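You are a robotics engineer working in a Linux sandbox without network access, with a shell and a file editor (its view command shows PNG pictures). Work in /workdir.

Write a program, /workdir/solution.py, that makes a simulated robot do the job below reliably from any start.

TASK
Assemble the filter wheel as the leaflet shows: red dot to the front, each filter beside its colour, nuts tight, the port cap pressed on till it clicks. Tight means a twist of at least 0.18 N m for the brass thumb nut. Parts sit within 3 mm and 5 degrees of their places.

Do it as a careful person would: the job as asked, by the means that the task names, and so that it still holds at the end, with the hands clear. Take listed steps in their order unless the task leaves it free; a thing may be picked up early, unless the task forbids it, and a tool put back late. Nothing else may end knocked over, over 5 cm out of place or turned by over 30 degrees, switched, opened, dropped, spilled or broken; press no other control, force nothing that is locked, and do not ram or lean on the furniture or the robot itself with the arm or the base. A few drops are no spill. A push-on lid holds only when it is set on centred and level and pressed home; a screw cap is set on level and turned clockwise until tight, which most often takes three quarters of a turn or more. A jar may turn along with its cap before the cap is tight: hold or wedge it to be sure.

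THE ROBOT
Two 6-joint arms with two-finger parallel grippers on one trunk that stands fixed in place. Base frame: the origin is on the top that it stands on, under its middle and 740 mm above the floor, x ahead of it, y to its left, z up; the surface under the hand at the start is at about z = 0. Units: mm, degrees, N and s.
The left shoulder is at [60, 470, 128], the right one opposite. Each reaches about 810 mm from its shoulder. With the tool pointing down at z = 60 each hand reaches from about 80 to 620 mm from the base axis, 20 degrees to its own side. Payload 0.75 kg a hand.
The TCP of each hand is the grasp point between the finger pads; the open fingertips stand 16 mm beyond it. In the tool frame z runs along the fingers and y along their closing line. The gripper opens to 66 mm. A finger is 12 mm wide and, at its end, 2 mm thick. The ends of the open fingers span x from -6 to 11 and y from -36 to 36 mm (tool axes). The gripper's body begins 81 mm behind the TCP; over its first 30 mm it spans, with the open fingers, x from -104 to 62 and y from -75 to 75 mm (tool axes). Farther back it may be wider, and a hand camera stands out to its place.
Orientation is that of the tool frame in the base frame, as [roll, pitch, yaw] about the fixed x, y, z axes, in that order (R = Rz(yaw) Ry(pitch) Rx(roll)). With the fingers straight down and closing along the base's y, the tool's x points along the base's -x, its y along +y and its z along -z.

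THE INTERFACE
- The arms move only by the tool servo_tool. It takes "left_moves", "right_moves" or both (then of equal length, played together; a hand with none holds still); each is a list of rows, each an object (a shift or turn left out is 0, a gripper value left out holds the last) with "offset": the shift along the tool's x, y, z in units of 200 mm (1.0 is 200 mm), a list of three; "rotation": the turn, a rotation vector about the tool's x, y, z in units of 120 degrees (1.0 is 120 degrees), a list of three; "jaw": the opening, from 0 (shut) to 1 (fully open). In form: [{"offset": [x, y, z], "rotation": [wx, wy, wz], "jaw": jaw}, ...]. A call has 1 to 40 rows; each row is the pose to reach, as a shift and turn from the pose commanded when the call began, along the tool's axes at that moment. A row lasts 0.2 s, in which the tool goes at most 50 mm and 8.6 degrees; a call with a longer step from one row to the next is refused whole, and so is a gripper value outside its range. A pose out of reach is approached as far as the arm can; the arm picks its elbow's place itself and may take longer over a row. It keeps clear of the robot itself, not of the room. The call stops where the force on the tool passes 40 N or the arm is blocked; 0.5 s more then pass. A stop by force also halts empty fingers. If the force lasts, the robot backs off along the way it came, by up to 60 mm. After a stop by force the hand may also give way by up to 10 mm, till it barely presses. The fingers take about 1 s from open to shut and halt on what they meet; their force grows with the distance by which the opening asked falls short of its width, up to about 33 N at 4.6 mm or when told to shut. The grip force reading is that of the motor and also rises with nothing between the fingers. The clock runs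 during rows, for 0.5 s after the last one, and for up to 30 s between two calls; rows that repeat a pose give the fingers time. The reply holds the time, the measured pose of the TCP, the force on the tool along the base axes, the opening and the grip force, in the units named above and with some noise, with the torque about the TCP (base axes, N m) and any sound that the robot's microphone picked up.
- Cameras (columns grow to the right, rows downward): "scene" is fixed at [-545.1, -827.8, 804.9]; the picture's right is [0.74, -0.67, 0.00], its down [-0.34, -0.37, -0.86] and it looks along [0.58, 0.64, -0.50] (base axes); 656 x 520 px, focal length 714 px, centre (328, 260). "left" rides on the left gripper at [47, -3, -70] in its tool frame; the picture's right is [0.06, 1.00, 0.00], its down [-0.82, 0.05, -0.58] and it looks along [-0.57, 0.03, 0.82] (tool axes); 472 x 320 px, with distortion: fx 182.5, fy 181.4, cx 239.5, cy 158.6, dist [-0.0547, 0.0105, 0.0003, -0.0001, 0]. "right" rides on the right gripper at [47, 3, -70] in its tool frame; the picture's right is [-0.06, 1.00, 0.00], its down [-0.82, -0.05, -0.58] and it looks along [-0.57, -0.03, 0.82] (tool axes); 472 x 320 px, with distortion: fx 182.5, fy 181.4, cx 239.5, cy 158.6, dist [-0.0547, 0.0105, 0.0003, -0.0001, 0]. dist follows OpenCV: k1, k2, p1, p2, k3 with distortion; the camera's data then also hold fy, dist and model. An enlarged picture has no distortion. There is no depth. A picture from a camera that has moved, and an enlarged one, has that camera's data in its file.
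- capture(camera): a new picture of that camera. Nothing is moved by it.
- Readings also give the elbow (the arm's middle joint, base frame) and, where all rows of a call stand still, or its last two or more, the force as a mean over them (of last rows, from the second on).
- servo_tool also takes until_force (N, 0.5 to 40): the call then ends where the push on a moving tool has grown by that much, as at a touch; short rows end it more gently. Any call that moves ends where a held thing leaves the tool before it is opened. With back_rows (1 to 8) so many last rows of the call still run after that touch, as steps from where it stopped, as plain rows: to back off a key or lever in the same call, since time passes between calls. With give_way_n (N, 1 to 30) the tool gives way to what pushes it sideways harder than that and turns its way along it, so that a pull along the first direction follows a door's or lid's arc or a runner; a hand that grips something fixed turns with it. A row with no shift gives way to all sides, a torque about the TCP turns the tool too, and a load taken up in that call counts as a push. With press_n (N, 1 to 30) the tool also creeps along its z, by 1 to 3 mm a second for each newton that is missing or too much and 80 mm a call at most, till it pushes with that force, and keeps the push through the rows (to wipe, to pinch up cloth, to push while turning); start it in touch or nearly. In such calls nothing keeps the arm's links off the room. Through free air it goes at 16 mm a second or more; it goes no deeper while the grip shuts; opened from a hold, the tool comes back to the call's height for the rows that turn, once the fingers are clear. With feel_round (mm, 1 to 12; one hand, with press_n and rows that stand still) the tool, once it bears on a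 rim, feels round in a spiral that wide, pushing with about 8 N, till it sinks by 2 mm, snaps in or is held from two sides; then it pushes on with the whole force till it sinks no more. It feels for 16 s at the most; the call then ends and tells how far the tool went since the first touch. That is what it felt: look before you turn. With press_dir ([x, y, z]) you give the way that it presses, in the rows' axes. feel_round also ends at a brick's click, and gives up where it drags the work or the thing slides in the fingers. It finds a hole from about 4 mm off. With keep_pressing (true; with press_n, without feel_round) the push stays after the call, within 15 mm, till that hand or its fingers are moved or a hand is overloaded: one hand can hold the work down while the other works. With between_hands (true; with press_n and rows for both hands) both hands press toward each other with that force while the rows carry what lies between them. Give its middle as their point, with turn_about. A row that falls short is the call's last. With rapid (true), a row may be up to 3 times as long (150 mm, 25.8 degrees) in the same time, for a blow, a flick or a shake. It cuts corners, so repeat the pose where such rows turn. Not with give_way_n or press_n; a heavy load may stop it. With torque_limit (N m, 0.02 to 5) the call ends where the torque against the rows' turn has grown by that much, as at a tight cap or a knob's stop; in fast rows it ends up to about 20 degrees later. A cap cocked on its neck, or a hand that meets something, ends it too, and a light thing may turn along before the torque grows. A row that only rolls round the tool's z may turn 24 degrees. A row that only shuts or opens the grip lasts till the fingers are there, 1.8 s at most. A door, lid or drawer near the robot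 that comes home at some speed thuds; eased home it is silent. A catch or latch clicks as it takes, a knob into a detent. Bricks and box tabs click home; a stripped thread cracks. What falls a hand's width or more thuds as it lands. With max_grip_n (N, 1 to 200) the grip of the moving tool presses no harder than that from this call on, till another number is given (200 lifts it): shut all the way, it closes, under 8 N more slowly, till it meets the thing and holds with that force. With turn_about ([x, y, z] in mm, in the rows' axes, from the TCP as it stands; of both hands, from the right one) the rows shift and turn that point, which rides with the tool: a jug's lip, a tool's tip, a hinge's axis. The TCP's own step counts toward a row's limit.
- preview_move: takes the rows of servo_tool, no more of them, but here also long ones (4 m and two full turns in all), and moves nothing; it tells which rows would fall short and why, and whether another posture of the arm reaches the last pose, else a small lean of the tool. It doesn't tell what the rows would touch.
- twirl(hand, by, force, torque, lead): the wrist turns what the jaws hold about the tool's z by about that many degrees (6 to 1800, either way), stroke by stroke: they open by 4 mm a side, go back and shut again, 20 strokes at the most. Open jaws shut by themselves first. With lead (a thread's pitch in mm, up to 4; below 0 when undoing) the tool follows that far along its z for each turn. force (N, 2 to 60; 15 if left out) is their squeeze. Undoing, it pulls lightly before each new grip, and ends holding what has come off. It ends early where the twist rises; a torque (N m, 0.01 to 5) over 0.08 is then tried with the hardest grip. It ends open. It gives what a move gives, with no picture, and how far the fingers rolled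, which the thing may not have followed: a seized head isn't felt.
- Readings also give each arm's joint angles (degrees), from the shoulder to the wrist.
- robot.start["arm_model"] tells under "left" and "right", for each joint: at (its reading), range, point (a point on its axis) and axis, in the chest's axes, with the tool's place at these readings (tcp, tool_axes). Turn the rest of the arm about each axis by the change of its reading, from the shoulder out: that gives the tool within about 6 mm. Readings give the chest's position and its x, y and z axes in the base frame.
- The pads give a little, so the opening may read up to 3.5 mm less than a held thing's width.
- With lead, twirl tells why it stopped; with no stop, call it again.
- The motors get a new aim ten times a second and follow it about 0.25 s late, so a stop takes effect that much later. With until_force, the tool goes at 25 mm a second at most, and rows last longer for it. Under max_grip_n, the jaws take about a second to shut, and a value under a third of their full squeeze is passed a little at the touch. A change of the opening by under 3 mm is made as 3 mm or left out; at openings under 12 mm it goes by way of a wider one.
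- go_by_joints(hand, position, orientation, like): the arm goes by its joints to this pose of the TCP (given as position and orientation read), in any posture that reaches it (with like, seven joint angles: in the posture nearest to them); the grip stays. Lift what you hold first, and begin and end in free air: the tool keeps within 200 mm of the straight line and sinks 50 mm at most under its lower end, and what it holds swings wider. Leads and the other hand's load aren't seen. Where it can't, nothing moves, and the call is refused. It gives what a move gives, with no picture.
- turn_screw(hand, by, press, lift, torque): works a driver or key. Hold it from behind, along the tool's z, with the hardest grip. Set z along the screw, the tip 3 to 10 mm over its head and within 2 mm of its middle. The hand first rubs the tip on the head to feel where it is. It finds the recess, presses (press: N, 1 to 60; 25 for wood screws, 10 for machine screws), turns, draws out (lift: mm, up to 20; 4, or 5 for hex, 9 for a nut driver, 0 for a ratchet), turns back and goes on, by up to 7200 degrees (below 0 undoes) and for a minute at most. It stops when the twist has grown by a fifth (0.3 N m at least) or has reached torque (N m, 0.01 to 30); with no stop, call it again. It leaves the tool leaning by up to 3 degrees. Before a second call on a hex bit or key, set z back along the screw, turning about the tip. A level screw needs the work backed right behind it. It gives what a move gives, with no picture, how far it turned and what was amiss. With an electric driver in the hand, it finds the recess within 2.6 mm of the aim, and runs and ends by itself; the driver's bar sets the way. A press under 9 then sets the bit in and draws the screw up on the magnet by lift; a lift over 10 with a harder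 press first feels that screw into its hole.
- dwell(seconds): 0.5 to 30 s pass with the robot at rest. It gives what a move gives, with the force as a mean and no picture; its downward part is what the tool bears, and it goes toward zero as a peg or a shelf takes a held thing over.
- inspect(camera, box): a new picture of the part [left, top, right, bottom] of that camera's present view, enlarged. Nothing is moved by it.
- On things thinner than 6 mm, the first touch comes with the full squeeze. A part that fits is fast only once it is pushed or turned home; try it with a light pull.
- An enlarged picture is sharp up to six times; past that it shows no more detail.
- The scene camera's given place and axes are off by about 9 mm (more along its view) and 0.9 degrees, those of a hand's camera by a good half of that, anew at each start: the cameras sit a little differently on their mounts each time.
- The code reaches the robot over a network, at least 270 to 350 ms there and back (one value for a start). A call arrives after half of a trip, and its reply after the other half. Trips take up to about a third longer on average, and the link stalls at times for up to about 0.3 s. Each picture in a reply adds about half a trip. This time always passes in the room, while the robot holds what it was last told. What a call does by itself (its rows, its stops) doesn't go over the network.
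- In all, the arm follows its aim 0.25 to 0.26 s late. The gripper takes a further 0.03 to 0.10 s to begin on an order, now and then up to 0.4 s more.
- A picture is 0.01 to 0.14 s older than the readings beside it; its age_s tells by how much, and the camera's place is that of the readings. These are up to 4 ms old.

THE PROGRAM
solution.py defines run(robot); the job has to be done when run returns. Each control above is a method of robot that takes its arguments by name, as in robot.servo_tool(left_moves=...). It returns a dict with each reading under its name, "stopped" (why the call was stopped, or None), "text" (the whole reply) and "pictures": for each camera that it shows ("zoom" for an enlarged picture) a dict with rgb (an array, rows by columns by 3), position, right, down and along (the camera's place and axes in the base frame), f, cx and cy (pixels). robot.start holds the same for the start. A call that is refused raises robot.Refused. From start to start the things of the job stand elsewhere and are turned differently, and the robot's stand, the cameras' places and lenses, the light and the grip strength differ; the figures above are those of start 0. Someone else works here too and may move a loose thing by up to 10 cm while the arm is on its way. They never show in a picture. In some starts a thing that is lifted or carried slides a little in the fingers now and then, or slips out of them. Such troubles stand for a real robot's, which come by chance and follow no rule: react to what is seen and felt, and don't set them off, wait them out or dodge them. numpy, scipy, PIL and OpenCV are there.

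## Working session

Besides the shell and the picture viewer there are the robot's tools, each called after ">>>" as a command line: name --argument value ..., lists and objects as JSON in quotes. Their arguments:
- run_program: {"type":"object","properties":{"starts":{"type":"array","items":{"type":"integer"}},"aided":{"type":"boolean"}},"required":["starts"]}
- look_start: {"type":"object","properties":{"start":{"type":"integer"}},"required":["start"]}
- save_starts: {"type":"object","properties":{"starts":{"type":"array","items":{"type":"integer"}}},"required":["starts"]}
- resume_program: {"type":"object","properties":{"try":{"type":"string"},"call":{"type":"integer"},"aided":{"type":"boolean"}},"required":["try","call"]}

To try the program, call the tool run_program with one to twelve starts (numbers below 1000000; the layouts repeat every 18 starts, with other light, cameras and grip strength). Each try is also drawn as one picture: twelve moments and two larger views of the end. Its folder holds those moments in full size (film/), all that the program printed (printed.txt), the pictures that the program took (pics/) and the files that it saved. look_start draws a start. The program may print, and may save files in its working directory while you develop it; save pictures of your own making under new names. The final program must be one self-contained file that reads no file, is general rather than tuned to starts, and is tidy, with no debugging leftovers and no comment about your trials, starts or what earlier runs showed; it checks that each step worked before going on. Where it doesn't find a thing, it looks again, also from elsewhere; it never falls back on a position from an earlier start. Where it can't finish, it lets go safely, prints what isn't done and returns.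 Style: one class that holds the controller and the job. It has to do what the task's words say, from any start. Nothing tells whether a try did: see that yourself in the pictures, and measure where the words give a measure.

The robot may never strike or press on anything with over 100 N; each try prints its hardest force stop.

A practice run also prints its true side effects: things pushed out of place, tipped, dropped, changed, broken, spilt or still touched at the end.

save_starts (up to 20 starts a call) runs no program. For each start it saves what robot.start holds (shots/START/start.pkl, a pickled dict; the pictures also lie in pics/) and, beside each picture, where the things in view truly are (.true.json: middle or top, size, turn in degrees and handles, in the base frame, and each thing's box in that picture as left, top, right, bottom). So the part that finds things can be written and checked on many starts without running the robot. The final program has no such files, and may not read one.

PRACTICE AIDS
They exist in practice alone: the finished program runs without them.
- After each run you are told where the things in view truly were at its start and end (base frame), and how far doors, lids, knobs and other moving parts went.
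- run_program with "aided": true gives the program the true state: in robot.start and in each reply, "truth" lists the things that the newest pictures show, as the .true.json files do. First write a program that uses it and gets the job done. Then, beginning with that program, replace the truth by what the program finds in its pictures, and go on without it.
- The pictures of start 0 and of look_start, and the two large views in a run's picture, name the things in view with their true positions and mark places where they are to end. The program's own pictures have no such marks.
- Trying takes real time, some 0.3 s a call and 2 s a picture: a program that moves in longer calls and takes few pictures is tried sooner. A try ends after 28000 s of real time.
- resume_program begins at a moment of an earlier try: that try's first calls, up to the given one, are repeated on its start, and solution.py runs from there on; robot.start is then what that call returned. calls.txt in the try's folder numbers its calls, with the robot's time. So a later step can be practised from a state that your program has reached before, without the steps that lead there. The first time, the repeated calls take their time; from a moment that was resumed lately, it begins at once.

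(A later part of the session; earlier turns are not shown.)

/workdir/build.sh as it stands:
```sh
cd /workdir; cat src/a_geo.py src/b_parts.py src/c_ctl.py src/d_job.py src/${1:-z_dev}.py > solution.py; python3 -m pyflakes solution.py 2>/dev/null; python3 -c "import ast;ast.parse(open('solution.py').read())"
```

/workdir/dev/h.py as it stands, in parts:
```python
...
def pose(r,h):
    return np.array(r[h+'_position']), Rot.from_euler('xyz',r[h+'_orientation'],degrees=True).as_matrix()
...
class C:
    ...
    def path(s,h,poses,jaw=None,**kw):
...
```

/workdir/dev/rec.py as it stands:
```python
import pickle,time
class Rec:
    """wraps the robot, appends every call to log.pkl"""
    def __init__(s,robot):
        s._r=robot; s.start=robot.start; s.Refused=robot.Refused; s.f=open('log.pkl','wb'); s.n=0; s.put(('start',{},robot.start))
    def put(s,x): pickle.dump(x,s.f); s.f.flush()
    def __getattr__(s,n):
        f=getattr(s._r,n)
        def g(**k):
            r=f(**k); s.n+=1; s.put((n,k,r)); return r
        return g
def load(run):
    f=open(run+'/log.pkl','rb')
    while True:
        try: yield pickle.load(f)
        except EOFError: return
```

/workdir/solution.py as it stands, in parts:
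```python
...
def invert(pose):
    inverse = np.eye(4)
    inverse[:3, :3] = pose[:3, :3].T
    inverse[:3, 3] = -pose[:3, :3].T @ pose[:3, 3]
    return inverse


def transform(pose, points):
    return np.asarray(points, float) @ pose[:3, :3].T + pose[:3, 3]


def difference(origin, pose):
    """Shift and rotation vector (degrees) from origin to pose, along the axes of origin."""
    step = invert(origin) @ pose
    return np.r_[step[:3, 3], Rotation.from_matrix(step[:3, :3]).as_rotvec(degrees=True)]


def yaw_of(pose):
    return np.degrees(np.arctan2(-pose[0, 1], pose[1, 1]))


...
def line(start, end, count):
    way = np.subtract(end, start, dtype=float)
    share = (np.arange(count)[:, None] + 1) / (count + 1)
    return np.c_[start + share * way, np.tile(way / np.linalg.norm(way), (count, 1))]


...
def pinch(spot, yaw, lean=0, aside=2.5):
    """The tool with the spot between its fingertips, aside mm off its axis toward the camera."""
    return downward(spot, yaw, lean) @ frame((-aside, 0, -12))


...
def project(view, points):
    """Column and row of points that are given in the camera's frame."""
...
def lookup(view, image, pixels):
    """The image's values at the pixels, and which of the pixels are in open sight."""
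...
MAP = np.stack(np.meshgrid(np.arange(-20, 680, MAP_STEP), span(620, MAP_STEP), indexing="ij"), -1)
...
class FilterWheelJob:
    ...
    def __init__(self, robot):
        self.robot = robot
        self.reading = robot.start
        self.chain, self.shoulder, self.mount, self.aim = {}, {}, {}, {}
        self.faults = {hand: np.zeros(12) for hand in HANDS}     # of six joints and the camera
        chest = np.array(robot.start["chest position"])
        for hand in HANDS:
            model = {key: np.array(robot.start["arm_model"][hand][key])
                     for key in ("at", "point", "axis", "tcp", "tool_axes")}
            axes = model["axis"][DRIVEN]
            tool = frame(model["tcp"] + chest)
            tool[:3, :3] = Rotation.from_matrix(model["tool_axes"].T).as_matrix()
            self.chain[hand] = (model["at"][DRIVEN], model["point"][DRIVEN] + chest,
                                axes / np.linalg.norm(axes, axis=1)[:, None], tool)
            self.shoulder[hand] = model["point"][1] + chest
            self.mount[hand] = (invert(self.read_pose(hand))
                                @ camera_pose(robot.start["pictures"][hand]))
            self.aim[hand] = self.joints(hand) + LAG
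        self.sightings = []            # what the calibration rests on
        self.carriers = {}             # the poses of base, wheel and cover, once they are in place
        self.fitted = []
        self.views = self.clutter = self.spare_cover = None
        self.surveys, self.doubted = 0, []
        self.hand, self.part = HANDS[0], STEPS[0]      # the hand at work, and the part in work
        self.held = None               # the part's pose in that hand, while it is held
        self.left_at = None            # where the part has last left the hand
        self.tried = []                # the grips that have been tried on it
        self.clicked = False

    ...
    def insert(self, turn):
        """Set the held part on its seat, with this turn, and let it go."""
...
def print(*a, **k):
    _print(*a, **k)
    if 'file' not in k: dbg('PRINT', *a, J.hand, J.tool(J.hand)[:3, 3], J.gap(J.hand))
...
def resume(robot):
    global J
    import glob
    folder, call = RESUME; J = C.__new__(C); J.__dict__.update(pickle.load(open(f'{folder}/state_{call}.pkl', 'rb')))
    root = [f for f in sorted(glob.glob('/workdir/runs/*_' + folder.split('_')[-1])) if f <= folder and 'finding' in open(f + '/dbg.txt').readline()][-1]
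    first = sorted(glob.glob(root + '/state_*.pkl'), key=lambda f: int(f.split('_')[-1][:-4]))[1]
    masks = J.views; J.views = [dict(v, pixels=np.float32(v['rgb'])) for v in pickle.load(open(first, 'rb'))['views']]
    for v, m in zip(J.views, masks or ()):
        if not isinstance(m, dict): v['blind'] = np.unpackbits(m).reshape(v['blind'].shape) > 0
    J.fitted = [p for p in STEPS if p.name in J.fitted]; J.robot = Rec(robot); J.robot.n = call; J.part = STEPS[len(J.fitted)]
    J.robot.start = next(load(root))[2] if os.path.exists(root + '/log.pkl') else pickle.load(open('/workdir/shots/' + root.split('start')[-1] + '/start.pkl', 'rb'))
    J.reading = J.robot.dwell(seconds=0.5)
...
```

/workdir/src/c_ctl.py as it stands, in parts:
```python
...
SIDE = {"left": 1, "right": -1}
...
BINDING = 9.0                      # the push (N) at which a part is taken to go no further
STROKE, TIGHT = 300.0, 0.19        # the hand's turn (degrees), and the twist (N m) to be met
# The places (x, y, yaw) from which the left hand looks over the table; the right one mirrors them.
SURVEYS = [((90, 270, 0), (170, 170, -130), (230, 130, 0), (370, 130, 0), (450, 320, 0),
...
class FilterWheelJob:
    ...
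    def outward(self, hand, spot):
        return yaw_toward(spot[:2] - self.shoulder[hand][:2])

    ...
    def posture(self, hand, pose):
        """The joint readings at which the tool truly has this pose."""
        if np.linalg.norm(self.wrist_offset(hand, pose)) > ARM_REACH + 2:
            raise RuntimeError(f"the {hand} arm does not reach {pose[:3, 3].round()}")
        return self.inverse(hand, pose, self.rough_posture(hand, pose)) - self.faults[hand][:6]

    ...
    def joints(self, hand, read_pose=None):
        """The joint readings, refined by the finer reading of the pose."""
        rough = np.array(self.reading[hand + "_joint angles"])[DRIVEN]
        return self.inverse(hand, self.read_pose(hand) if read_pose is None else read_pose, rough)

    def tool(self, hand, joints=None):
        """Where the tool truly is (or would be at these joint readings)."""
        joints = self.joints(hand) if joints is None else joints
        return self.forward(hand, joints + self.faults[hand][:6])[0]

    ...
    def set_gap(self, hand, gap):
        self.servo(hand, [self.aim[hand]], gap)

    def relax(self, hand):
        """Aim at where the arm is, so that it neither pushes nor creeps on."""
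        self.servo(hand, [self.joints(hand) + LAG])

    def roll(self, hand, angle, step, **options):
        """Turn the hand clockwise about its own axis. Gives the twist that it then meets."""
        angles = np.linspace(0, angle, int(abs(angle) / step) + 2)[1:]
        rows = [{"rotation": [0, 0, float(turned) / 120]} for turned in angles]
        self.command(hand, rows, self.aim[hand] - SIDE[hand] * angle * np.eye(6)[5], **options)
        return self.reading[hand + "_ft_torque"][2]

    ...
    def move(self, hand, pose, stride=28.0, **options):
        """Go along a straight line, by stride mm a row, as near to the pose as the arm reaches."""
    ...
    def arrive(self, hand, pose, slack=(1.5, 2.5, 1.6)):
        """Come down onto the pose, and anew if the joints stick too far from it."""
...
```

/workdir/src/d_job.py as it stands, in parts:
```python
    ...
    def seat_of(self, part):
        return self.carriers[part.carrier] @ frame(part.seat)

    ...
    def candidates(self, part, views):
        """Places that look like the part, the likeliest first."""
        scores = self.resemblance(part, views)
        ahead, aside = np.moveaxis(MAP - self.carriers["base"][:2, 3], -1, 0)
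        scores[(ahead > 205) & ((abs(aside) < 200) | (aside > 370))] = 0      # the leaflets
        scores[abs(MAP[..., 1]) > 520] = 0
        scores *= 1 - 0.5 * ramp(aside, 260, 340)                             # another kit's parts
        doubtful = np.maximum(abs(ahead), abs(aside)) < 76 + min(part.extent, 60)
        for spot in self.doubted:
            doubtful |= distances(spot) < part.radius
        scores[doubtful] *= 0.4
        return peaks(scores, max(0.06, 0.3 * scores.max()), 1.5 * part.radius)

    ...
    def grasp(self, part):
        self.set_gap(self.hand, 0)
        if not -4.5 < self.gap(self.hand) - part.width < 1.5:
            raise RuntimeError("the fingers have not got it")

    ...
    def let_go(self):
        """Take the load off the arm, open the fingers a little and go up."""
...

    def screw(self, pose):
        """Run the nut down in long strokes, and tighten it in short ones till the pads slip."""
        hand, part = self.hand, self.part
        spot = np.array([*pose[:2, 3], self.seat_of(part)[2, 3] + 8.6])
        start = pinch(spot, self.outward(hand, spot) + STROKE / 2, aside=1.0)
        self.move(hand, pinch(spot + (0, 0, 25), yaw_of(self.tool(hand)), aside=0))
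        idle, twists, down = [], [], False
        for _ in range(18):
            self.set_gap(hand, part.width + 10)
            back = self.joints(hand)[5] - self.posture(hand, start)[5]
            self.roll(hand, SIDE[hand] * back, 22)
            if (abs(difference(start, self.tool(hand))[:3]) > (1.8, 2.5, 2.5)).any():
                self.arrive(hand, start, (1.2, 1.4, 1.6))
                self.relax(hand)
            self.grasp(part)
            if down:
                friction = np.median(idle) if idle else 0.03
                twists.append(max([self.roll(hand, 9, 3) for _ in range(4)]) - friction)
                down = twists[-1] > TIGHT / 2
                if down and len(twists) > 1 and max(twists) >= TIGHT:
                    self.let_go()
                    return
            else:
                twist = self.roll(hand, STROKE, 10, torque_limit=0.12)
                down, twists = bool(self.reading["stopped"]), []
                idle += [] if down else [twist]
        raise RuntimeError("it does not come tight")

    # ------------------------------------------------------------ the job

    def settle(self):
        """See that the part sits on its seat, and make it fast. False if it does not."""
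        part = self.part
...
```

```bash
cd /workdir && tail -32 src/z_exp.py; for d in $(ls -d runs/* | tail -3); do echo == $d; cut -c1-220 $d/dbg.txt | tail -40; done
```

```text
    except Exception:
        dbg(traceback.format_exc()); _print(traceback.format_exc()[-300:])
    _print(len(J.fitted), 'cpu', round(time.process_time()))
RESUME = ('/workdir/runs/022_start112', 631)
def nut_yaw():
    r = J.robot.capture(camera=J.hand); seat = J.seat_of(J.part)[:3, 3]
    T = r['truth']; T = T['things'] if isinstance(T, dict) else T
    t = [t for t in T if 'nut' in t['name'] and np.hypot(*(np.array(t['centre'])[:2] - seat[:2])) < 25]
    return t[0]['yaw'] if t else np.nan
_screw = C.screw
def screw(s, pose):
    _screw(s, pose); hand = s.hand
    y0 = nut_yaw(); dbg('VAR after', y0)
    spot = np.array([*pose[:2, 3], s.seat_of(s.part)[2, 3] + 8.6])
    start = pinch(spot, s.outward(hand, spot) + 90, aside=1.0)
    def hold():
        s.set_gap(hand, 36)
        s.roll(hand, SIDE[hand] * (s.joints(hand)[5] - s.posture(hand, start)[5]), 22)
        if (abs(difference(start, s.tool(hand))[:3]) > (1.8, 2.5, 2.5)).any():
            s.arrive(hand, start, (1.2, 1.4, 1.6)); s.relax(hand)
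        s.grasp(s.part)
    for name, rolls, n in (('std', [(9, 3)] * 4, 5), ('10/row', [(150, 10)], 3), ('23/row', [(150, 23)], 3), ('2.6/row', [(100, 2.6)], 3), ('1/row', [(39, 1.0)], 3), ('0.5/row', [(19, 0.5)] * 2, 3)):
        for _ in range(4):
            hold(); s.roll(hand, -24, 2)
            if wrap(y0 - nut_yaw()) < -6: break
        out = [f'from {wrap(y0 - nut_yaw()):.0f}']
        for _ in range(n):
            hold(); t = max([s.roll(hand, *r) for r in rolls]); out.append(f'{wrap(y0 - nut_yaw()):.0f} ({t:.2f})')
        dbg('VAR', name, *out)
    s.let_go()
C.screw = screw
def EXPERIMENT(): do(NUTS)
== runs/023_start197
[808 t1432] examine back nut left [446. 132.] [0.92, 0.5] [444.8 131.    0.5   0.    0.2]
[816 t1445] arrive 2 [ 0.43  0.15 -0.29]
[819 t1450] picked left [ 443.   129.3   20.5 -135.   180. ] 24.60 grip 26.70
[821 t1454] held [0.88, 0.91] [-0.43 -0.15  4.51] lean -0.12 -0.08 [ 1.77 -0.16 24.5 ]
[822 t1454] carrier base [0.67, 0.67] [ 0.22  0.04 -0.05  0.01] 0.63
[824 t1459] line 1 [-0.88  0.03 -8.56 -0.05 -0.65  0.03]
[827 t1463] lower True 3 [ 0.15 -0.16 -6.03 -0.01 -0.05  0.05] [ 2.1 -3.1  8. ] 
[832 t1468] check [0.92, 0.93] [-0.06  0.19  6.25 -0.02  0.    0.  ]
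[841 t1482] arrive 6 [-0.19 -0.26  0.42]
[844 t1491] roll 300 299 0.05 24.80 [364.26  78.85  85.73] 
[848 t1505] roll 300 300 0.01 24.50 [365.64  78.15  85.57] 
[852 t1521] roll 300 300 0.04 24.60 [364.18  78.56  84.94] 
[856 t1537] roll 300 300 0.01 25.00 [366.06  77.75  85.73] 
[860 t1550] roll 300 299 0.04 24.50 [365.35  78.15  86.07] 
[864 t1566] roll 300 299 0.04 24.60 [365.06  78.35  85.49] 
[868 t1582] roll 300 300 0.03 24.90 [364.56  78.46  85.34] 
[872 t1591] roll 300 74 -0.14 24.60 [366.46  78.55  85.06] stopped in row 9 (left hand): the torque grew by the amount asked; the
[876 t1596] roll 9 7 0.22 24.90 [365.38  77.25  85.25] 
[877 t1598] roll 9 10 0.06 24.90 [365.27  78.05  85.28] 
[878 t1600] roll 9 8 0.28 24.60 [365.26  77.95  85.18] 
[879 t1601] roll 9 10 0.22 24.80 [365.08  77.65  85.28] 
[883 t1606] roll 9 6 0.33 24.80 [365.29  77.16  85.45] 
[884 t1608] roll 9 10 0.13 24.50 [364.62  75.35  85.27] 
[885 t1610] roll 9 8 0.30 24.30 [363.65  73.76  85.53] 
[886 t1611] roll 9 10 0.12 23.10 [362.29  72.46  85.53] 
[891 t1617] check [0.85, 0.88, 0.84, 0.88, 0.85, 0.87] [ 0.2   0.42 -0.27 -0.02  0.01  0.  ]
[891 t1617] ==== fitting the port cap
[896 t1626] examine port cap left [360. 242.] [0.99, 0.58] [361.7 241.8  -1.5  -0.    0. ]
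[904 t1639] arrive 2 [-0.09 -0.29 -0.46]
[907 t1644] picked left [364.2 241.8  18.   -0.  180. ] 32.50 grip 27.10
[909 t1648] held [0.95, 0.96] [-0.35 -0.1   0.11] lean -0.13 -0.04 [ 2.43 -0.07 19.11]
[910 t1648] carrier cover [0.86] [ 0.28 -0.33 -0.22  0.05] 0.55
[915 t1662] line 4 [-1.08 -0.06 -7.8   0.4  -1.08 -0.55]
[917 t1665] lower True 2 [-0.6  -0.16 -1.6   0.38 -0.07 -0.55] [-0.2  0.5  2.4] 
[922 t1671] check [0.96, 0.96] [-0.45 -0.01  1.69  0.01  0.01  0.  ]
[925 t1676] arrive 2 [ 0.03 -0.64  0.08]
[926 t1678] cmd {'press_n': 12} [255.97  74.25  97.85] [-2.9  4.2 13.9] 
[927 t1680] cmd {'press_n': 20} [255.77  74.55  96.95] [-2.9  5.8 19.7] heard: snap
[930 t1684] check [1.0, 0.87] [-0.36 -0.05  0.43  0.    0.04  0.  ]
[930 t1684] PRINT The filter wheel is assembled. left [256.85  76.2  127.21] 66.00
== runs/025_start112
[1333 t2320] STEP 0.19 {'centre': [373.0, 75.0, 73.0], 'yaw': 159.0, 'tilt': 0, 'foot_top_z': [66.0, 80.0]}
[1334 t2324] roll 2 1 0.27 24.80 [371.64  80.65  85.83] 
[1336 t2324] STEP 0.18 {'centre': [373.0, 75.0, 73.0], 'yaw': 158.0, 'tilt': 0, 'foot_top_z': [66.0, 80.0]}
[1337 t2328] roll 2 2 0.24 24.80 [371.64  80.65  85.93] 
[1339 t2328] STEP 0.22 {'centre': [373.0, 75.0, 73.0], 'yaw': 158.0, 'tilt': 0, 'foot_top_z': [66.0, 80.0]}
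[1340 t2332] roll 2 2 0.25 24.80 [371.64  80.66  85.92] 
[1342 t2332] STEP 0.14 {'centre': [373.0, 75.0, 73.0], 'yaw': 158.0, 'tilt': 0, 'foot_top_z': [66.0, 80.0]}
[1343 t2336] roll 2 1 0.23 24.80 [371.64  80.65  85.92] 
[1345 t2336] STEP 0.19 {'centre': [373.0, 75.0, 73.0], 'yaw': 157.0, 'tilt': 0, 'foot_top_z': [66.0, 80.0]}
[1346 t2340] roll 2 2 0.20 24.80 [371.64  80.76  85.92] 
[1348 t2340] STEP 0.18 {'centre': [373.0, 75.0, 73.0], 'yaw': 157.0, 'tilt': 0, 'foot_top_z': [66.0, 80.0]}
[1349 t2344] roll 2 2 0.20 24.80 [371.63  80.96  85.92] 
[1351 t2344] STEP 0.16 {'centre': [373.0, 75.0, 73.0], 'yaw': 156.0, 'tilt': 0, 'foot_top_z': [66.0, 80.0]}
[1352 t2348] roll 2 2 0.17 24.80 [371.63  80.86  85.91] 
[1354 t2348] STEP 0.17 {'centre': [373.0, 75.0, 73.0], 'yaw': 156.0, 'tilt': 0, 'foot_top_z': [66.0, 80.0]}
[1355 t2352] roll 2 2 0.18 24.80 [371.64  80.86  85.93] 
[1357 t2352] STEP 0.15 {'centre': [373.0, 75.0, 73.0], 'yaw': 156.0, 'tilt': 0, 'foot_top_z': [66.0, 80.0]}
[1358 t2356] roll 2 1 0.18 24.80 [371.64  80.86  85.93] 
[1360 t2356] STEP 0.12 {'centre': [373.0, 75.0, 73.0], 'yaw': 155.0, 'tilt': 0, 'foot_top_z': [66.0, 80.0]}
[1361 t2360] roll 2 2 0.13 24.80 [371.64  80.76  85.92] 
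[1363 t2360] STEP 0.11 {'centre': [373.0, 75.0, 73.0], 'yaw': 155.0, 'tilt': 0, 'foot_top_z': [66.0, 80.0]}
[1364 t2364] roll 2 2 0.12 24.80 [371.53  80.76  85.91] 
[1366 t2364] STEP 0.10 {'centre': [373.0, 75.0, 73.0], 'yaw': 155.0, 'tilt': 0, 'foot_top_z': [66.0, 80.0]}
[1367 t2368] roll 2 2 0.17 24.80 [371.54  80.76  85.93] 
[1369 t2368] STEP 0.09 {'centre': [373.0, 75.0, 73.0], 'yaw': 155.0, 'tilt': 0, 'foot_top_z': [66.0, 80.0]}
[1370 t2372] roll 2 1 0.13 24.80 [371.54  80.76  85.92] 
[1372 t2372] STEP 0.15 {'centre': [373.0, 75.0, 73.0], 'yaw': 155.0, 'tilt': 0, 'foot_top_z': [66.0, 80.0]}
[1373 t2376] roll 2 2 0.19 24.80 [371.53  80.76  85.92] 
[1375 t2376] STEP 0.11 {'centre': [373.0, 75.0, 73.0], 'yaw': 155.0, 'tilt': 0, 'foot_top_z': [66.0, 80.0]}
[1376 t2380] roll 2 1 0.20 24.80 [371.53  80.86  85.91] 
[1378 t2380] STEP 0.19 {'centre': [373.0, 75.0, 73.0], 'yaw': 154.0, 'tilt': 0, 'foot_top_z': [66.0, 80.0]}
[1379 t2384] roll 2 1 0.25 24.80 [371.63  80.96  85.93] 
[1381 t2384] STEP 0.20 {'centre': [373.0, 75.0, 73.0], 'yaw': 154.0, 'tilt': 0, 'foot_top_z': [66.0, 80.0]}
[1382 t2389] roll 2 1 0.26 24.80 [371.53  80.86  85.92] 
[1384 t2389] STEP 0.20 {'centre': [373.0, 75.0, 73.0], 'yaw': 153.0, 'tilt': 0, 'foot_top_z': [66.0, 80.0]}
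[1385 t2393] roll 2 1 0.29 24.80 [371.44  80.76  85.93] 
[1387 t2393] STEP 0.19 {'centre': [373.0, 75.0, 73.0], 'yaw': 153.0, 'tilt': 0, 'foot_top_z': [66.0, 80.0]}
[1388 t2396] roll 2 2 0.27 24.80 [371.26  80.36  85.94] 
[1390 t2396] STEP 0.19 {'centre': [373.0, 75.0, 73.0], 'yaw': 153.0, 'tilt': 0, 'foot_top_z': [66.0, 80.0]}
[1395 t2405] check [0.85, 0.88, 0.82, 0.84, 0.84, 0.84] [ 0.05 -0.29  1.26  0.02 -0.04 -0.  ]
== runs/026_start112
[1562 t2881] roll -24 22 -0.19 24.80 [370.18  78.45  85.71] 
[1567 t2889] roll -24 23 -0.13 24.80 [370.29  78.15  85.81] 
[1572 t2896] roll -24 22 -0.20 24.80 [370.19  78.35  85.91] 
[1578 t2906] roll 150 150 0.02 21.10 [375.18  89.94  85.77] 
[1583 t2915] roll 150 149 0.02 21.10 [375.39  90.24  85.99] 
[1588 t2925] roll 150 150 -0.03 21.10 [375.4   90.04  86.79] 
[1589 t2925] VAR 10/row from -1 2 (0.02) 2 (0.02) 3 (-0.03)
[1593 t2934] roll -24 22 -0.21 24.40 [370.01  78.04  86.72] 
[1598 t2942] roll -24 23 -0.16 25.10 [372.23  81.88  86.55] 
[1603 t2950] roll -24 22 -0.19 24.40 [370.1   78.34  87.11] 
[1608 t2958] roll -24 23 -0.18 24.40 [370.1   78.24  87.01] 
[1625 t2982] VAR 23/row from 1 4 (0.03) 5 (-0.04) 8 (0.00)
[1629 t2990] roll -24 23 -0.16 24.80 [371.57  80.67  88.54] 
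[1634 t2998] roll -24 23 -0.14 24.80 [371.85  81.67  88.15] 
[1639 t3006] roll -24 23 -0.14 24.80 [372.46  82.27  87.99] 
[1644 t3014] roll -24 23 -0.14 24.80 [372.25  81.97  87.87] 
[1650 t3028] roll 100 99 0.19 24.80 [371.85  81.17  87.94] 
[1655 t3042] roll 100 99 0.15 23.80 [368.93  86.12  87.76] 
[1660 t3056] roll 100 99 0.13 24.10 [369.41  85.51  87.61] 
[1661 t3056] VAR 2.6/row from 6 6 (0.19) 7 (0.15) 8 (0.13)
[1665 t3065] roll -24 23 -0.13 24.80 [371.76  81.07  87.94] 
[1670 t3073] roll -24 23 -0.13 24.80 [371.85  81.27  87.64] 
[1675 t3081] roll -24 23 -0.17 24.80 [371.88  81.46  87.68] 
[1680 t3089] roll -24 23 -0.24 24.40 [369.33  77.23  87.7 ] 
[1686 t3103] roll 39 38 0.16 24.80 [373.43  81.26  87.64] 
[1691 t3117] roll 39 38 0.09 25.10 [373.52  81.37  87.92] 
[1696 t3130] roll 39 38 0.14 25.10 [373.82  81.07  87.81] 
[1697 t3130] VAR 1/row from 6 6 (0.16) 7 (0.09) 8 (0.14)
[1701 t3138] roll -24 22 -0.16 24.80 [372.66  82.58  87.61] 
[1706 t3147] roll -24 23 -0.18 24.80 [372.34  81.88  86.67] 
[1711 t3154] roll -24 23 -0.14 24.80 [371.95  81.57  86.77] 
[1716 t3162] roll -24 23 -0.14 24.80 [371.86  81.07  86.57] 
[1722 t3176] roll 19 17 0.19 24.80 [374.69  82.17  87.03] 
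[1723 t3185] roll 19 19 0.20 25.10 [373.43  80.96  87.03] 
[1728 t3199] roll 19 18 0.21 24.80 [375.36  82.47  86.11] 
[1729 t3207] roll 19 19 0.19 25.10 [373.12  81.26  85.83] 
[1734 t3220] roll 19 18 0.21 24.80 [375.2   82.27  86.95] 
[1735 t3229] roll 19 19 0.19 25.10 [373.61  81.17  86.72] 
[1736 t3229] VAR 0.5/row from 6 7 (0.20) 8 (0.21) 10 (0.21)
[1741 t3236] check [0.75, 0.81, 0.74, 0.78, 0.78, 0.78] [-0.    0.21  1.16 -0.02 -0.01  0.  ]
```

```bash
cd /workdir && python3 - <<'E'
import re
p='src/d_job.py'; s=open(p).read()
old=s[s.index("    def screw(self, pose):"):s.index("    # ------------------------------------------------------------ the job")]
new='''    def screw(self, pose):
        """Run the nut down in long strokes, and tighten it in short ones till the pads slip.

        Each short stroke gains a little, so there are more of them while the twist is not ample.
        """
        hand, part = self.hand, self.part
        spot = np.array([*pose[:2, 3], self.seat_of(part)[2, 3] + 8.6])
        start = pinch(spot, self.outward(hand, spot) + STROKE / 2, aside=1.0)
        self.move(hand, pinch(spot + (0, 0, 25), yaw_of(self.tool(hand)), aside=0))
        idle, twists, down = [], [], False
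        for _ in range(24):
            self.set_gap(hand, part.width + 10)
            back = self.joints(hand)[5] - self.posture(hand, start)[5]
            self.roll(hand, SIDE[hand] * back, 22)
            if (abs(difference(start, self.tool(hand))[:3]) > (1.8, 2.5, 2.5)).any():
                self.arrive(hand, start, (1.2, 1.4, 1.6))
                self.relax(hand)
            self.grasp(part)
            if down:
                friction = np.median(idle) if idle else 0.03
                twists.append(max([self.roll(hand, 9, 3) for _ in range(4)]) - friction)
                down = max(twists) > TIGHT / 2 and max(twists[-2:]) > TIGHT / 2
                if len(twists) > 1 and max(twists) >= (AMPLE if len(twists) < 6 else TIGHT):
                    self.let_go()
                    return
            else:
                twist = self.roll(hand, STROKE, 10, torque_limit=0.12)
                down, twists = bool(self.reading["stopped"]), []
                idle += [] if down else [twist]
        raise RuntimeError("it does not come tight")

'''
new=new.replace("down = max(twists) > TIGHT / 2 and max(twists[-2:]) > TIGHT / 2","down = twists[-1] > TIGHT / 2")
new=new.replace("""                if len(twists) > 1 and max(twists) >= (AMPLE if len(twists) < 6 else TIGHT):
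""","""                enough = AMPLE if len(twists) < 6 else TIGHT
                if down and len(twists) > 1 and max(twists) >= enough:
""")
s=s.replace(old,new); open(p,'w').write(s)
p='src/c_ctl.py'; s=open(p).read()
s=s.replace("""STROKE, TIGHT = 300.0, 0.19        # the hand's turn (degrees), and the twist (N m) to be met
""","""STROKE = 300.0                     # the hand's turn (degrees) as it runs a nut down
TIGHT, AMPLE = 0.19, 0.3           # the twist (N m) that a nut has to meet, and the one aimed at
""")
open(p,'w').write(s)
E
sh build.sh z_final
python3 - <<'E'
import ast,re,collections
src=open('/workdir/solution.py').read()
for i,l in enumerate(src.split('\n'),1):
    if len(l)>100: print('long',i,len(l))
    if l.rstrip()!=l: print('trail',i)
t=ast.parse(src)
loads=collections.Counter(); stores=set(); attrs=collections.Counter(); 
for n in ast.walk(t):
    if isinstance(n,ast.Name):
        if isinstance(n.ctx,ast.Load): loads[n.id]+=1
    if isinstance(n,ast.Attribute) and isinstance(n.ctx,ast.Load): attrs[n.attr]+=1
for n in t.body:
    if isinstance(n,(ast.FunctionDef,ast.ClassDef)):
        if not loads[n.name]: print('unused',n.name)
    elif isinstance(n,(ast.Import,ast.ImportFrom)):
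        for a in n.names:
            if not loads[a.asname or a.name]: print('unused import',a.name)
    else:
        for m in ast.walk(n):
            if isinstance(m,ast.Name) and isinstance(m.ctx,ast.Store) and not loads[m.id]: print('unused',m.id)
for c in t.body:
    if isinstance(c,ast.ClassDef):
        for f in c.body:
            if isinstance(f,ast.FunctionDef) and not attrs[f.name]: print('unused method',f.name)
for n in ast.walk(t):
    if isinstance(n,ast.Attribute) and isinstance(n.ctx,ast.Store) and not attrs[n.attr]: print('unused attr',n.attr)
    if isinstance(n,ast.FunctionDef):
        L={m.id for m in ast.walk(n) if isinstance(m,ast.Name) and isinstance(m.ctx,ast.Load)}
        S={m.id for m in ast.walk(n) if isinstance(m,ast.Name) and isinstance(m.ctx,ast.Store)}|{a.arg for a in n.args.args}
        u=S-L-{'_','self'}
        if u: print(n.name,'unused locals',u)
E
ls runs/023_start193 | head -30; ls dev
```

```text
unused _
unused run
unused method __init__
greyish unused locals {'hue'}
blackish unused locals {'hue'}
whitish unused locals {'hue'}
marked unused locals {'hue'}
calls.txt
dbg.txt
film.png
fit_103_sight_held.png
fit_104_sight_carrier.png
fit_119_sight_seated.png
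fit_126_recognise.png
fit_140_sight_held.png
fit_141_sight_carrier.png
fit_154_sight_seated.png
fit_159_sight_carrier.png
fit_160_sight_carrier.png
fit_166_recognise.png
fit_176_sight_held.png
fit_177_sight_carrier.png
fit_187_sight_seated.png
fit_193_recognise.png
fit_208_sight_held.png
fit_209_sight_carrier.png
fit_219_sight_seated.png
fit_225_recognise.png
fit_235_sight_held.png
fit_236_sight_carrier.png
fit_247_sight_seated.png
fit_253_recognise.png
fit_267_sight_held.png
fit_268_sight_carrier.png
fit_278_sight_seated.png
fit_284_recognise.png
fit_298_sight_held.png
__pycache__
bund.py
cal.py
cal2.py
colors.py
cover.py
dims.py
ed.py
fitbase.py
fitfing.py
fitfing2.py
fitparts.py
fits.py
h.py
kin.py
lib.py
play.py
play2.py
rec.py
shapefit.py
show.py
truth.py
vis.py
```

```bash
cd /workdir && cat > /tmp/tv.py <<'E'
import sys,glob,pickle,numpy as np,cv2
sys.path.insert(0,'/workdir')
import solution as S
outs=[]
for st in sys.argv[1:]:
    f=sorted(glob.glob(f'/workdir/runs/023_start{st}/state_*.pkl'),key=lambda f:int(f.split('_')[-1][:-4]))[1]
    d=pickle.load(open(f,'rb'))
    tot=0;w=1e-6
    for v in d['views']:
        v=dict(v,pixels=np.float32(v['rgb']))
        pts=np.dstack([S.MAP,np.zeros(S.MAP.shape[:2])+5]); seen=S.transform(S.invert(v['pose']),pts)
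        c,clear=S.lookup(v,v['pixels'],S.project(v,seen))
        stp=(v['pose'][2,3]-5)/np.linalg.norm(seen,axis=-1)
        ww=(clear&(seen[...,2]>0)&(stp>0.45))*stp**16
        tot=tot+c*ww[...,None]; w=w+ww
    im=(tot/w[...,None]).clip(0,255).astype(np.uint8)[::-1,::-1,::-1].copy()
    for y in (-520,520): cv2.line(im,(int((620-y)/2),0),(int((620-y)/2),350),(0,0,255),1)
    outs.append(im)
rows=[np.hstack(outs[i:i+2]) for i in range(0,len(outs),2)]
cv2.imwrite('/tmp/tv.png',np.vstack(rows))
E
python3 /tmp/tv.py 193 194 195 196 180 181
```

```text
(no output)
```

View /tmp/tv.png

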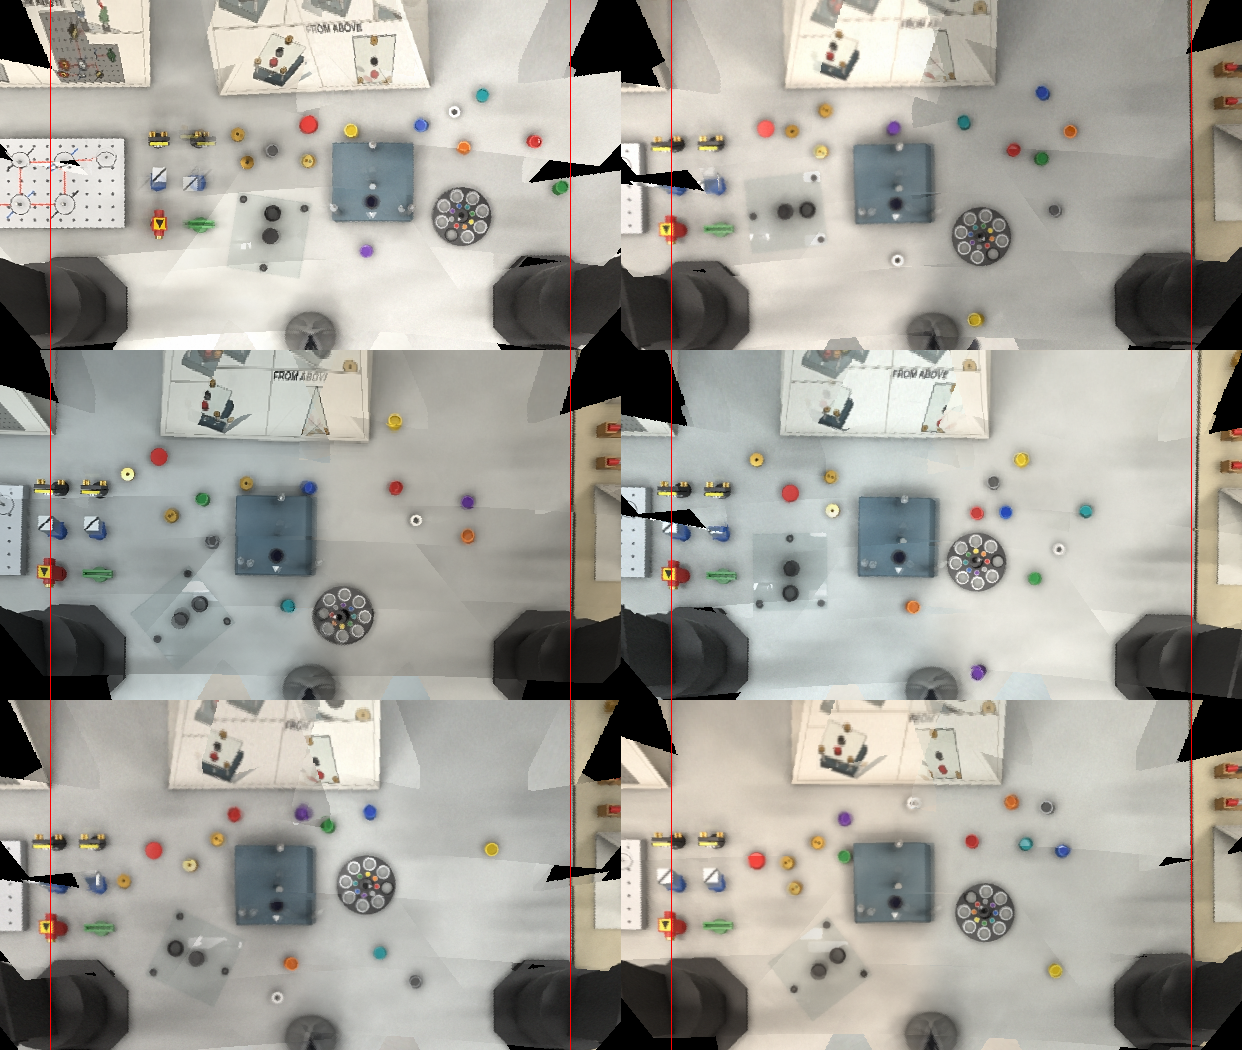

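```bash
cd /workdir && python3 - <<'E'
import json,glob,numpy as np
for s in range(18):
    T={}
    for f in glob.glob(f'shots/{s}/**/*.true.json',recursive=True):
        d=json.load(open(f)); d=d['things'] if isinstance(d,dict) else d
        for t in d: T[(t['name'],tuple(t.get('centre',t.get('top',(0,0,0)))))]=t
    if s==0: print(sorted(k for k in T))
    b=[k[1] for k in T if 'base' in k[0] and 'filter' in k[0] or k[0] in('housing','base')]
    parts=[k[1] for k in T if any(w in k[0] for w in('cell','nut','bush','port cap','cover','wheel'))]
    print(s,b,[k for k in T if 'base' in k[0]][:2], np.min(parts,0)[:2],np.max(parts,0)[:2])
E
```

```text
[('beam splitter head', (310.0, 425.0, 21.0)), ('blue filter cell', (454.0, -117.0, 8.0)), ('brass thumb nut', (317.0, 374.0, 7.0)), ('brass thumb nut', (349.0, 239.0, 7.0)), ('brass thumb nut', (400.0, 187.0, 7.0)), ('clear wheel cover', (165.0, 233.0, 13.0)), ('green filter cell', (427.0, -34.0, 8.0)), ('grey filter cell', (117.0, -210.0, 8.0)), ('orange filter cell', (153.0, 42.0, 8.0)), ('pocket wheel', (311.0, -110.0, 11.0)), ('port cap', (381.0, 314.0, 6.0)), ('purple filter cell', (452.0, 19.0, 8.0)), ('red filter cell', (448.0, 153.0, 8.0)), ('teal filter cell', (175.0, -139.0, 8.0)), ('thrust bush', (86.0, 71.0, 5.0)), ('yellow filter cell', (384.0, -358.0, 8.0))]
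0 [] [] [  86. -358.] [454. 374.]
1 [] [] [ 131. -266.] [602. 346.]
2 [] [] [ 117. -316.] [586. 358.]
3 [] [] [ 137. -341.] [599. 367.]
4 [] [] [ 121. -368.] [599. 360.]
5 [] [] [  98. -329.] [601. 359.]
6 [] [] [  87. -403.] [447. 269.]
7 [] [] [ 137. -393.] [492. 223.]
8 [] [] [ 101. -246.] [599. 333.]
9 [] [] [ 127. -464.] [557. 149.]
10 [] [] [ 102. -314.] [601. 360.]
11 [] [] [ 106. -236.] [600. 294.]
12 [] [] [ 137. -455.] [563. 176.]
13 [] [] [ 171. -498.] [483. 145.]
14 [] [] [  35. -282.] [600. 326.]
15 [] [] [ 142. -314.] [597. 369.]
16 [] [] [ 171. -303.] [605. 358.]
17 [] [] [ 106. -357.] [599. 318.]
```

```bash
cd /workdir && cat > /tmp/tv2.py <<'E'
import sys,glob,pickle,numpy as np,cv2
sys.path.insert(0,'/workdir')
import solution as S
done={}
for r in sorted(glob.glob('/workdir/runs/*'))[::-1]:
    st=int(r.split('start')[-1]); L=st%18
    if L in done: continue
    try:
        f=sorted(glob.glob(r+'/state_*.pkl'),key=lambda f:int(f.split('_')[-1][:-4]))[1]
        d=pickle.load(open(f,'rb')); assert isinstance(d['views'][0],dict)
    except Exception as e: continue
    tot=0;w=1e-6
    for v in d['views']:
        v=dict(v,pixels=np.float32(v['rgb']))
        pts=np.dstack([S.MAP,np.zeros(S.MAP.shape[:2])+10]); seen=S.transform(S.invert(v['pose']),pts)
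        c,clear=S.lookup(v,v['pixels'],S.project(v,seen))
        stp=(v['pose'][2,3]-5)/np.linalg.norm(seen,axis=-1)
        ww=(clear&(seen[...,2]>0)&(stp>0.45))*stp**16
        tot=tot+c*ww[...,None]; w=w+ww
    im=(tot/w[...,None]).clip(0,255).astype(np.uint8)[::-1,::-1,::-1].copy()
    b=d['carriers']['base'][:2,3]; print(L,r,b.round())
    for y in (b[1]-585,b[1]+445): cv2.line(im,(int((620-y)/2),0),(int((620-y)/2),350),(0,0,255),1)
    cv2.putText(im,str(L),(200,330),0,1,(0,0,255),2)
    done[L]=cv2.resize(im,None,fx=.75,fy=.75,interpolation=cv2.INTER_AREA)
outs=[done[k] for k in sorted(done)]
while len(outs)%3: outs.append(outs[0]*0)
cv2.imwrite('/tmp/tv.png',np.vstack([np.hstack(outs[i:i+3]) for i in range(0,len(outs),3)]))
E
python3 /tmp/tv2.py | sort -n
```

```text
0 /workdir/runs/023_start180 [305.  74.]
1 /workdir/runs/023_start181 [309.  78.]
2 /workdir/runs/022_start164 [302.  76.]
3 /workdir/runs/023_start183 [301.  73.]
4 /workdir/runs/022_start112 [304.  80.]
5 /workdir/runs/022_start167 [302.  77.]
7 /workdir/runs/023_start187 [300. -22.]
8 /workdir/runs/022_start170 [301.  79.]
10 /workdir/runs/022_start172 [313.  67.]
11 /workdir/runs/023_start191 [310.  75.]
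12 /workdir/runs/022_start156 [306. -78.]
13 /workdir/runs/023_start193 [ 310. -125.]
14 /workdir/runs/023_start194 [308.  78.]
15 /workdir/runs/023_start195 [303.  73.]
16 /workdir/runs/023_start196 [301.  70.]
17 /workdir/runs/023_start197 [298.  78.]
```

View /tmp/tv.png

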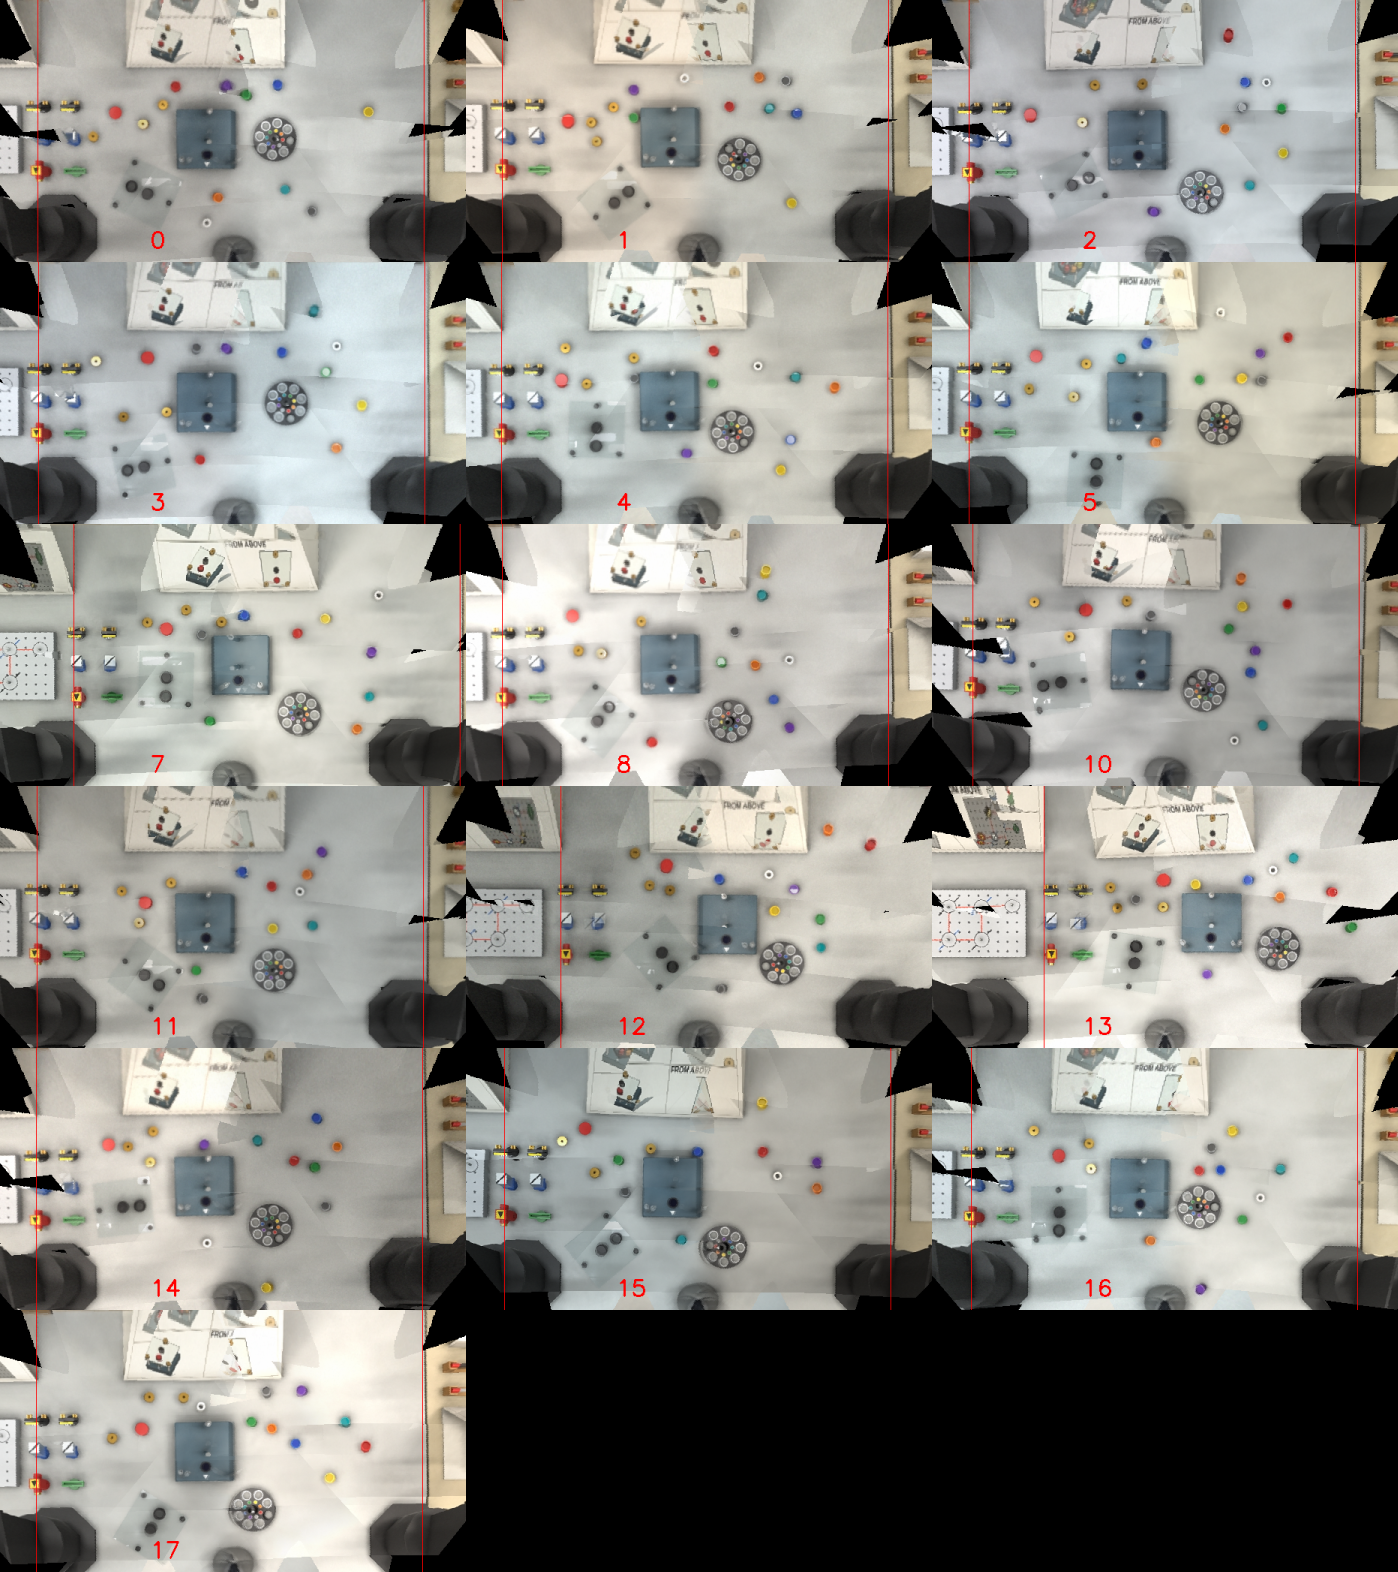

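```bash
cd /workdir && python3 - <<'E'
p='src/d_job.py'; s=open(p).read()
old="        scores[abs(MAP[..., 1]) > 520] = 0\n"
assert old in s
s=s.replace(old,"        scores[(aside < -585) | (aside > 445)] = 0                            # other workplaces\n")
open(p,'w').write(s)
E
sh build.sh z_final; awk 'length>100' solution.py; tail -5 solution.py; md5sum solution.py; cp solution.py /workdir/final_v1.py; df -h /workdir | tail -1; free -g | head -2
```

```text
                print(f"standing clear: {trouble}")


def run(robot):
    FilterWheelJob(robot).run()
1ea295c200a47848544a6025b466d189  solution.py
/dev/vda        252G  3.8G   78G   5% /
               total        used        free      shared  buff/cache   available
Mem:               3           0           3           0           0           3
```

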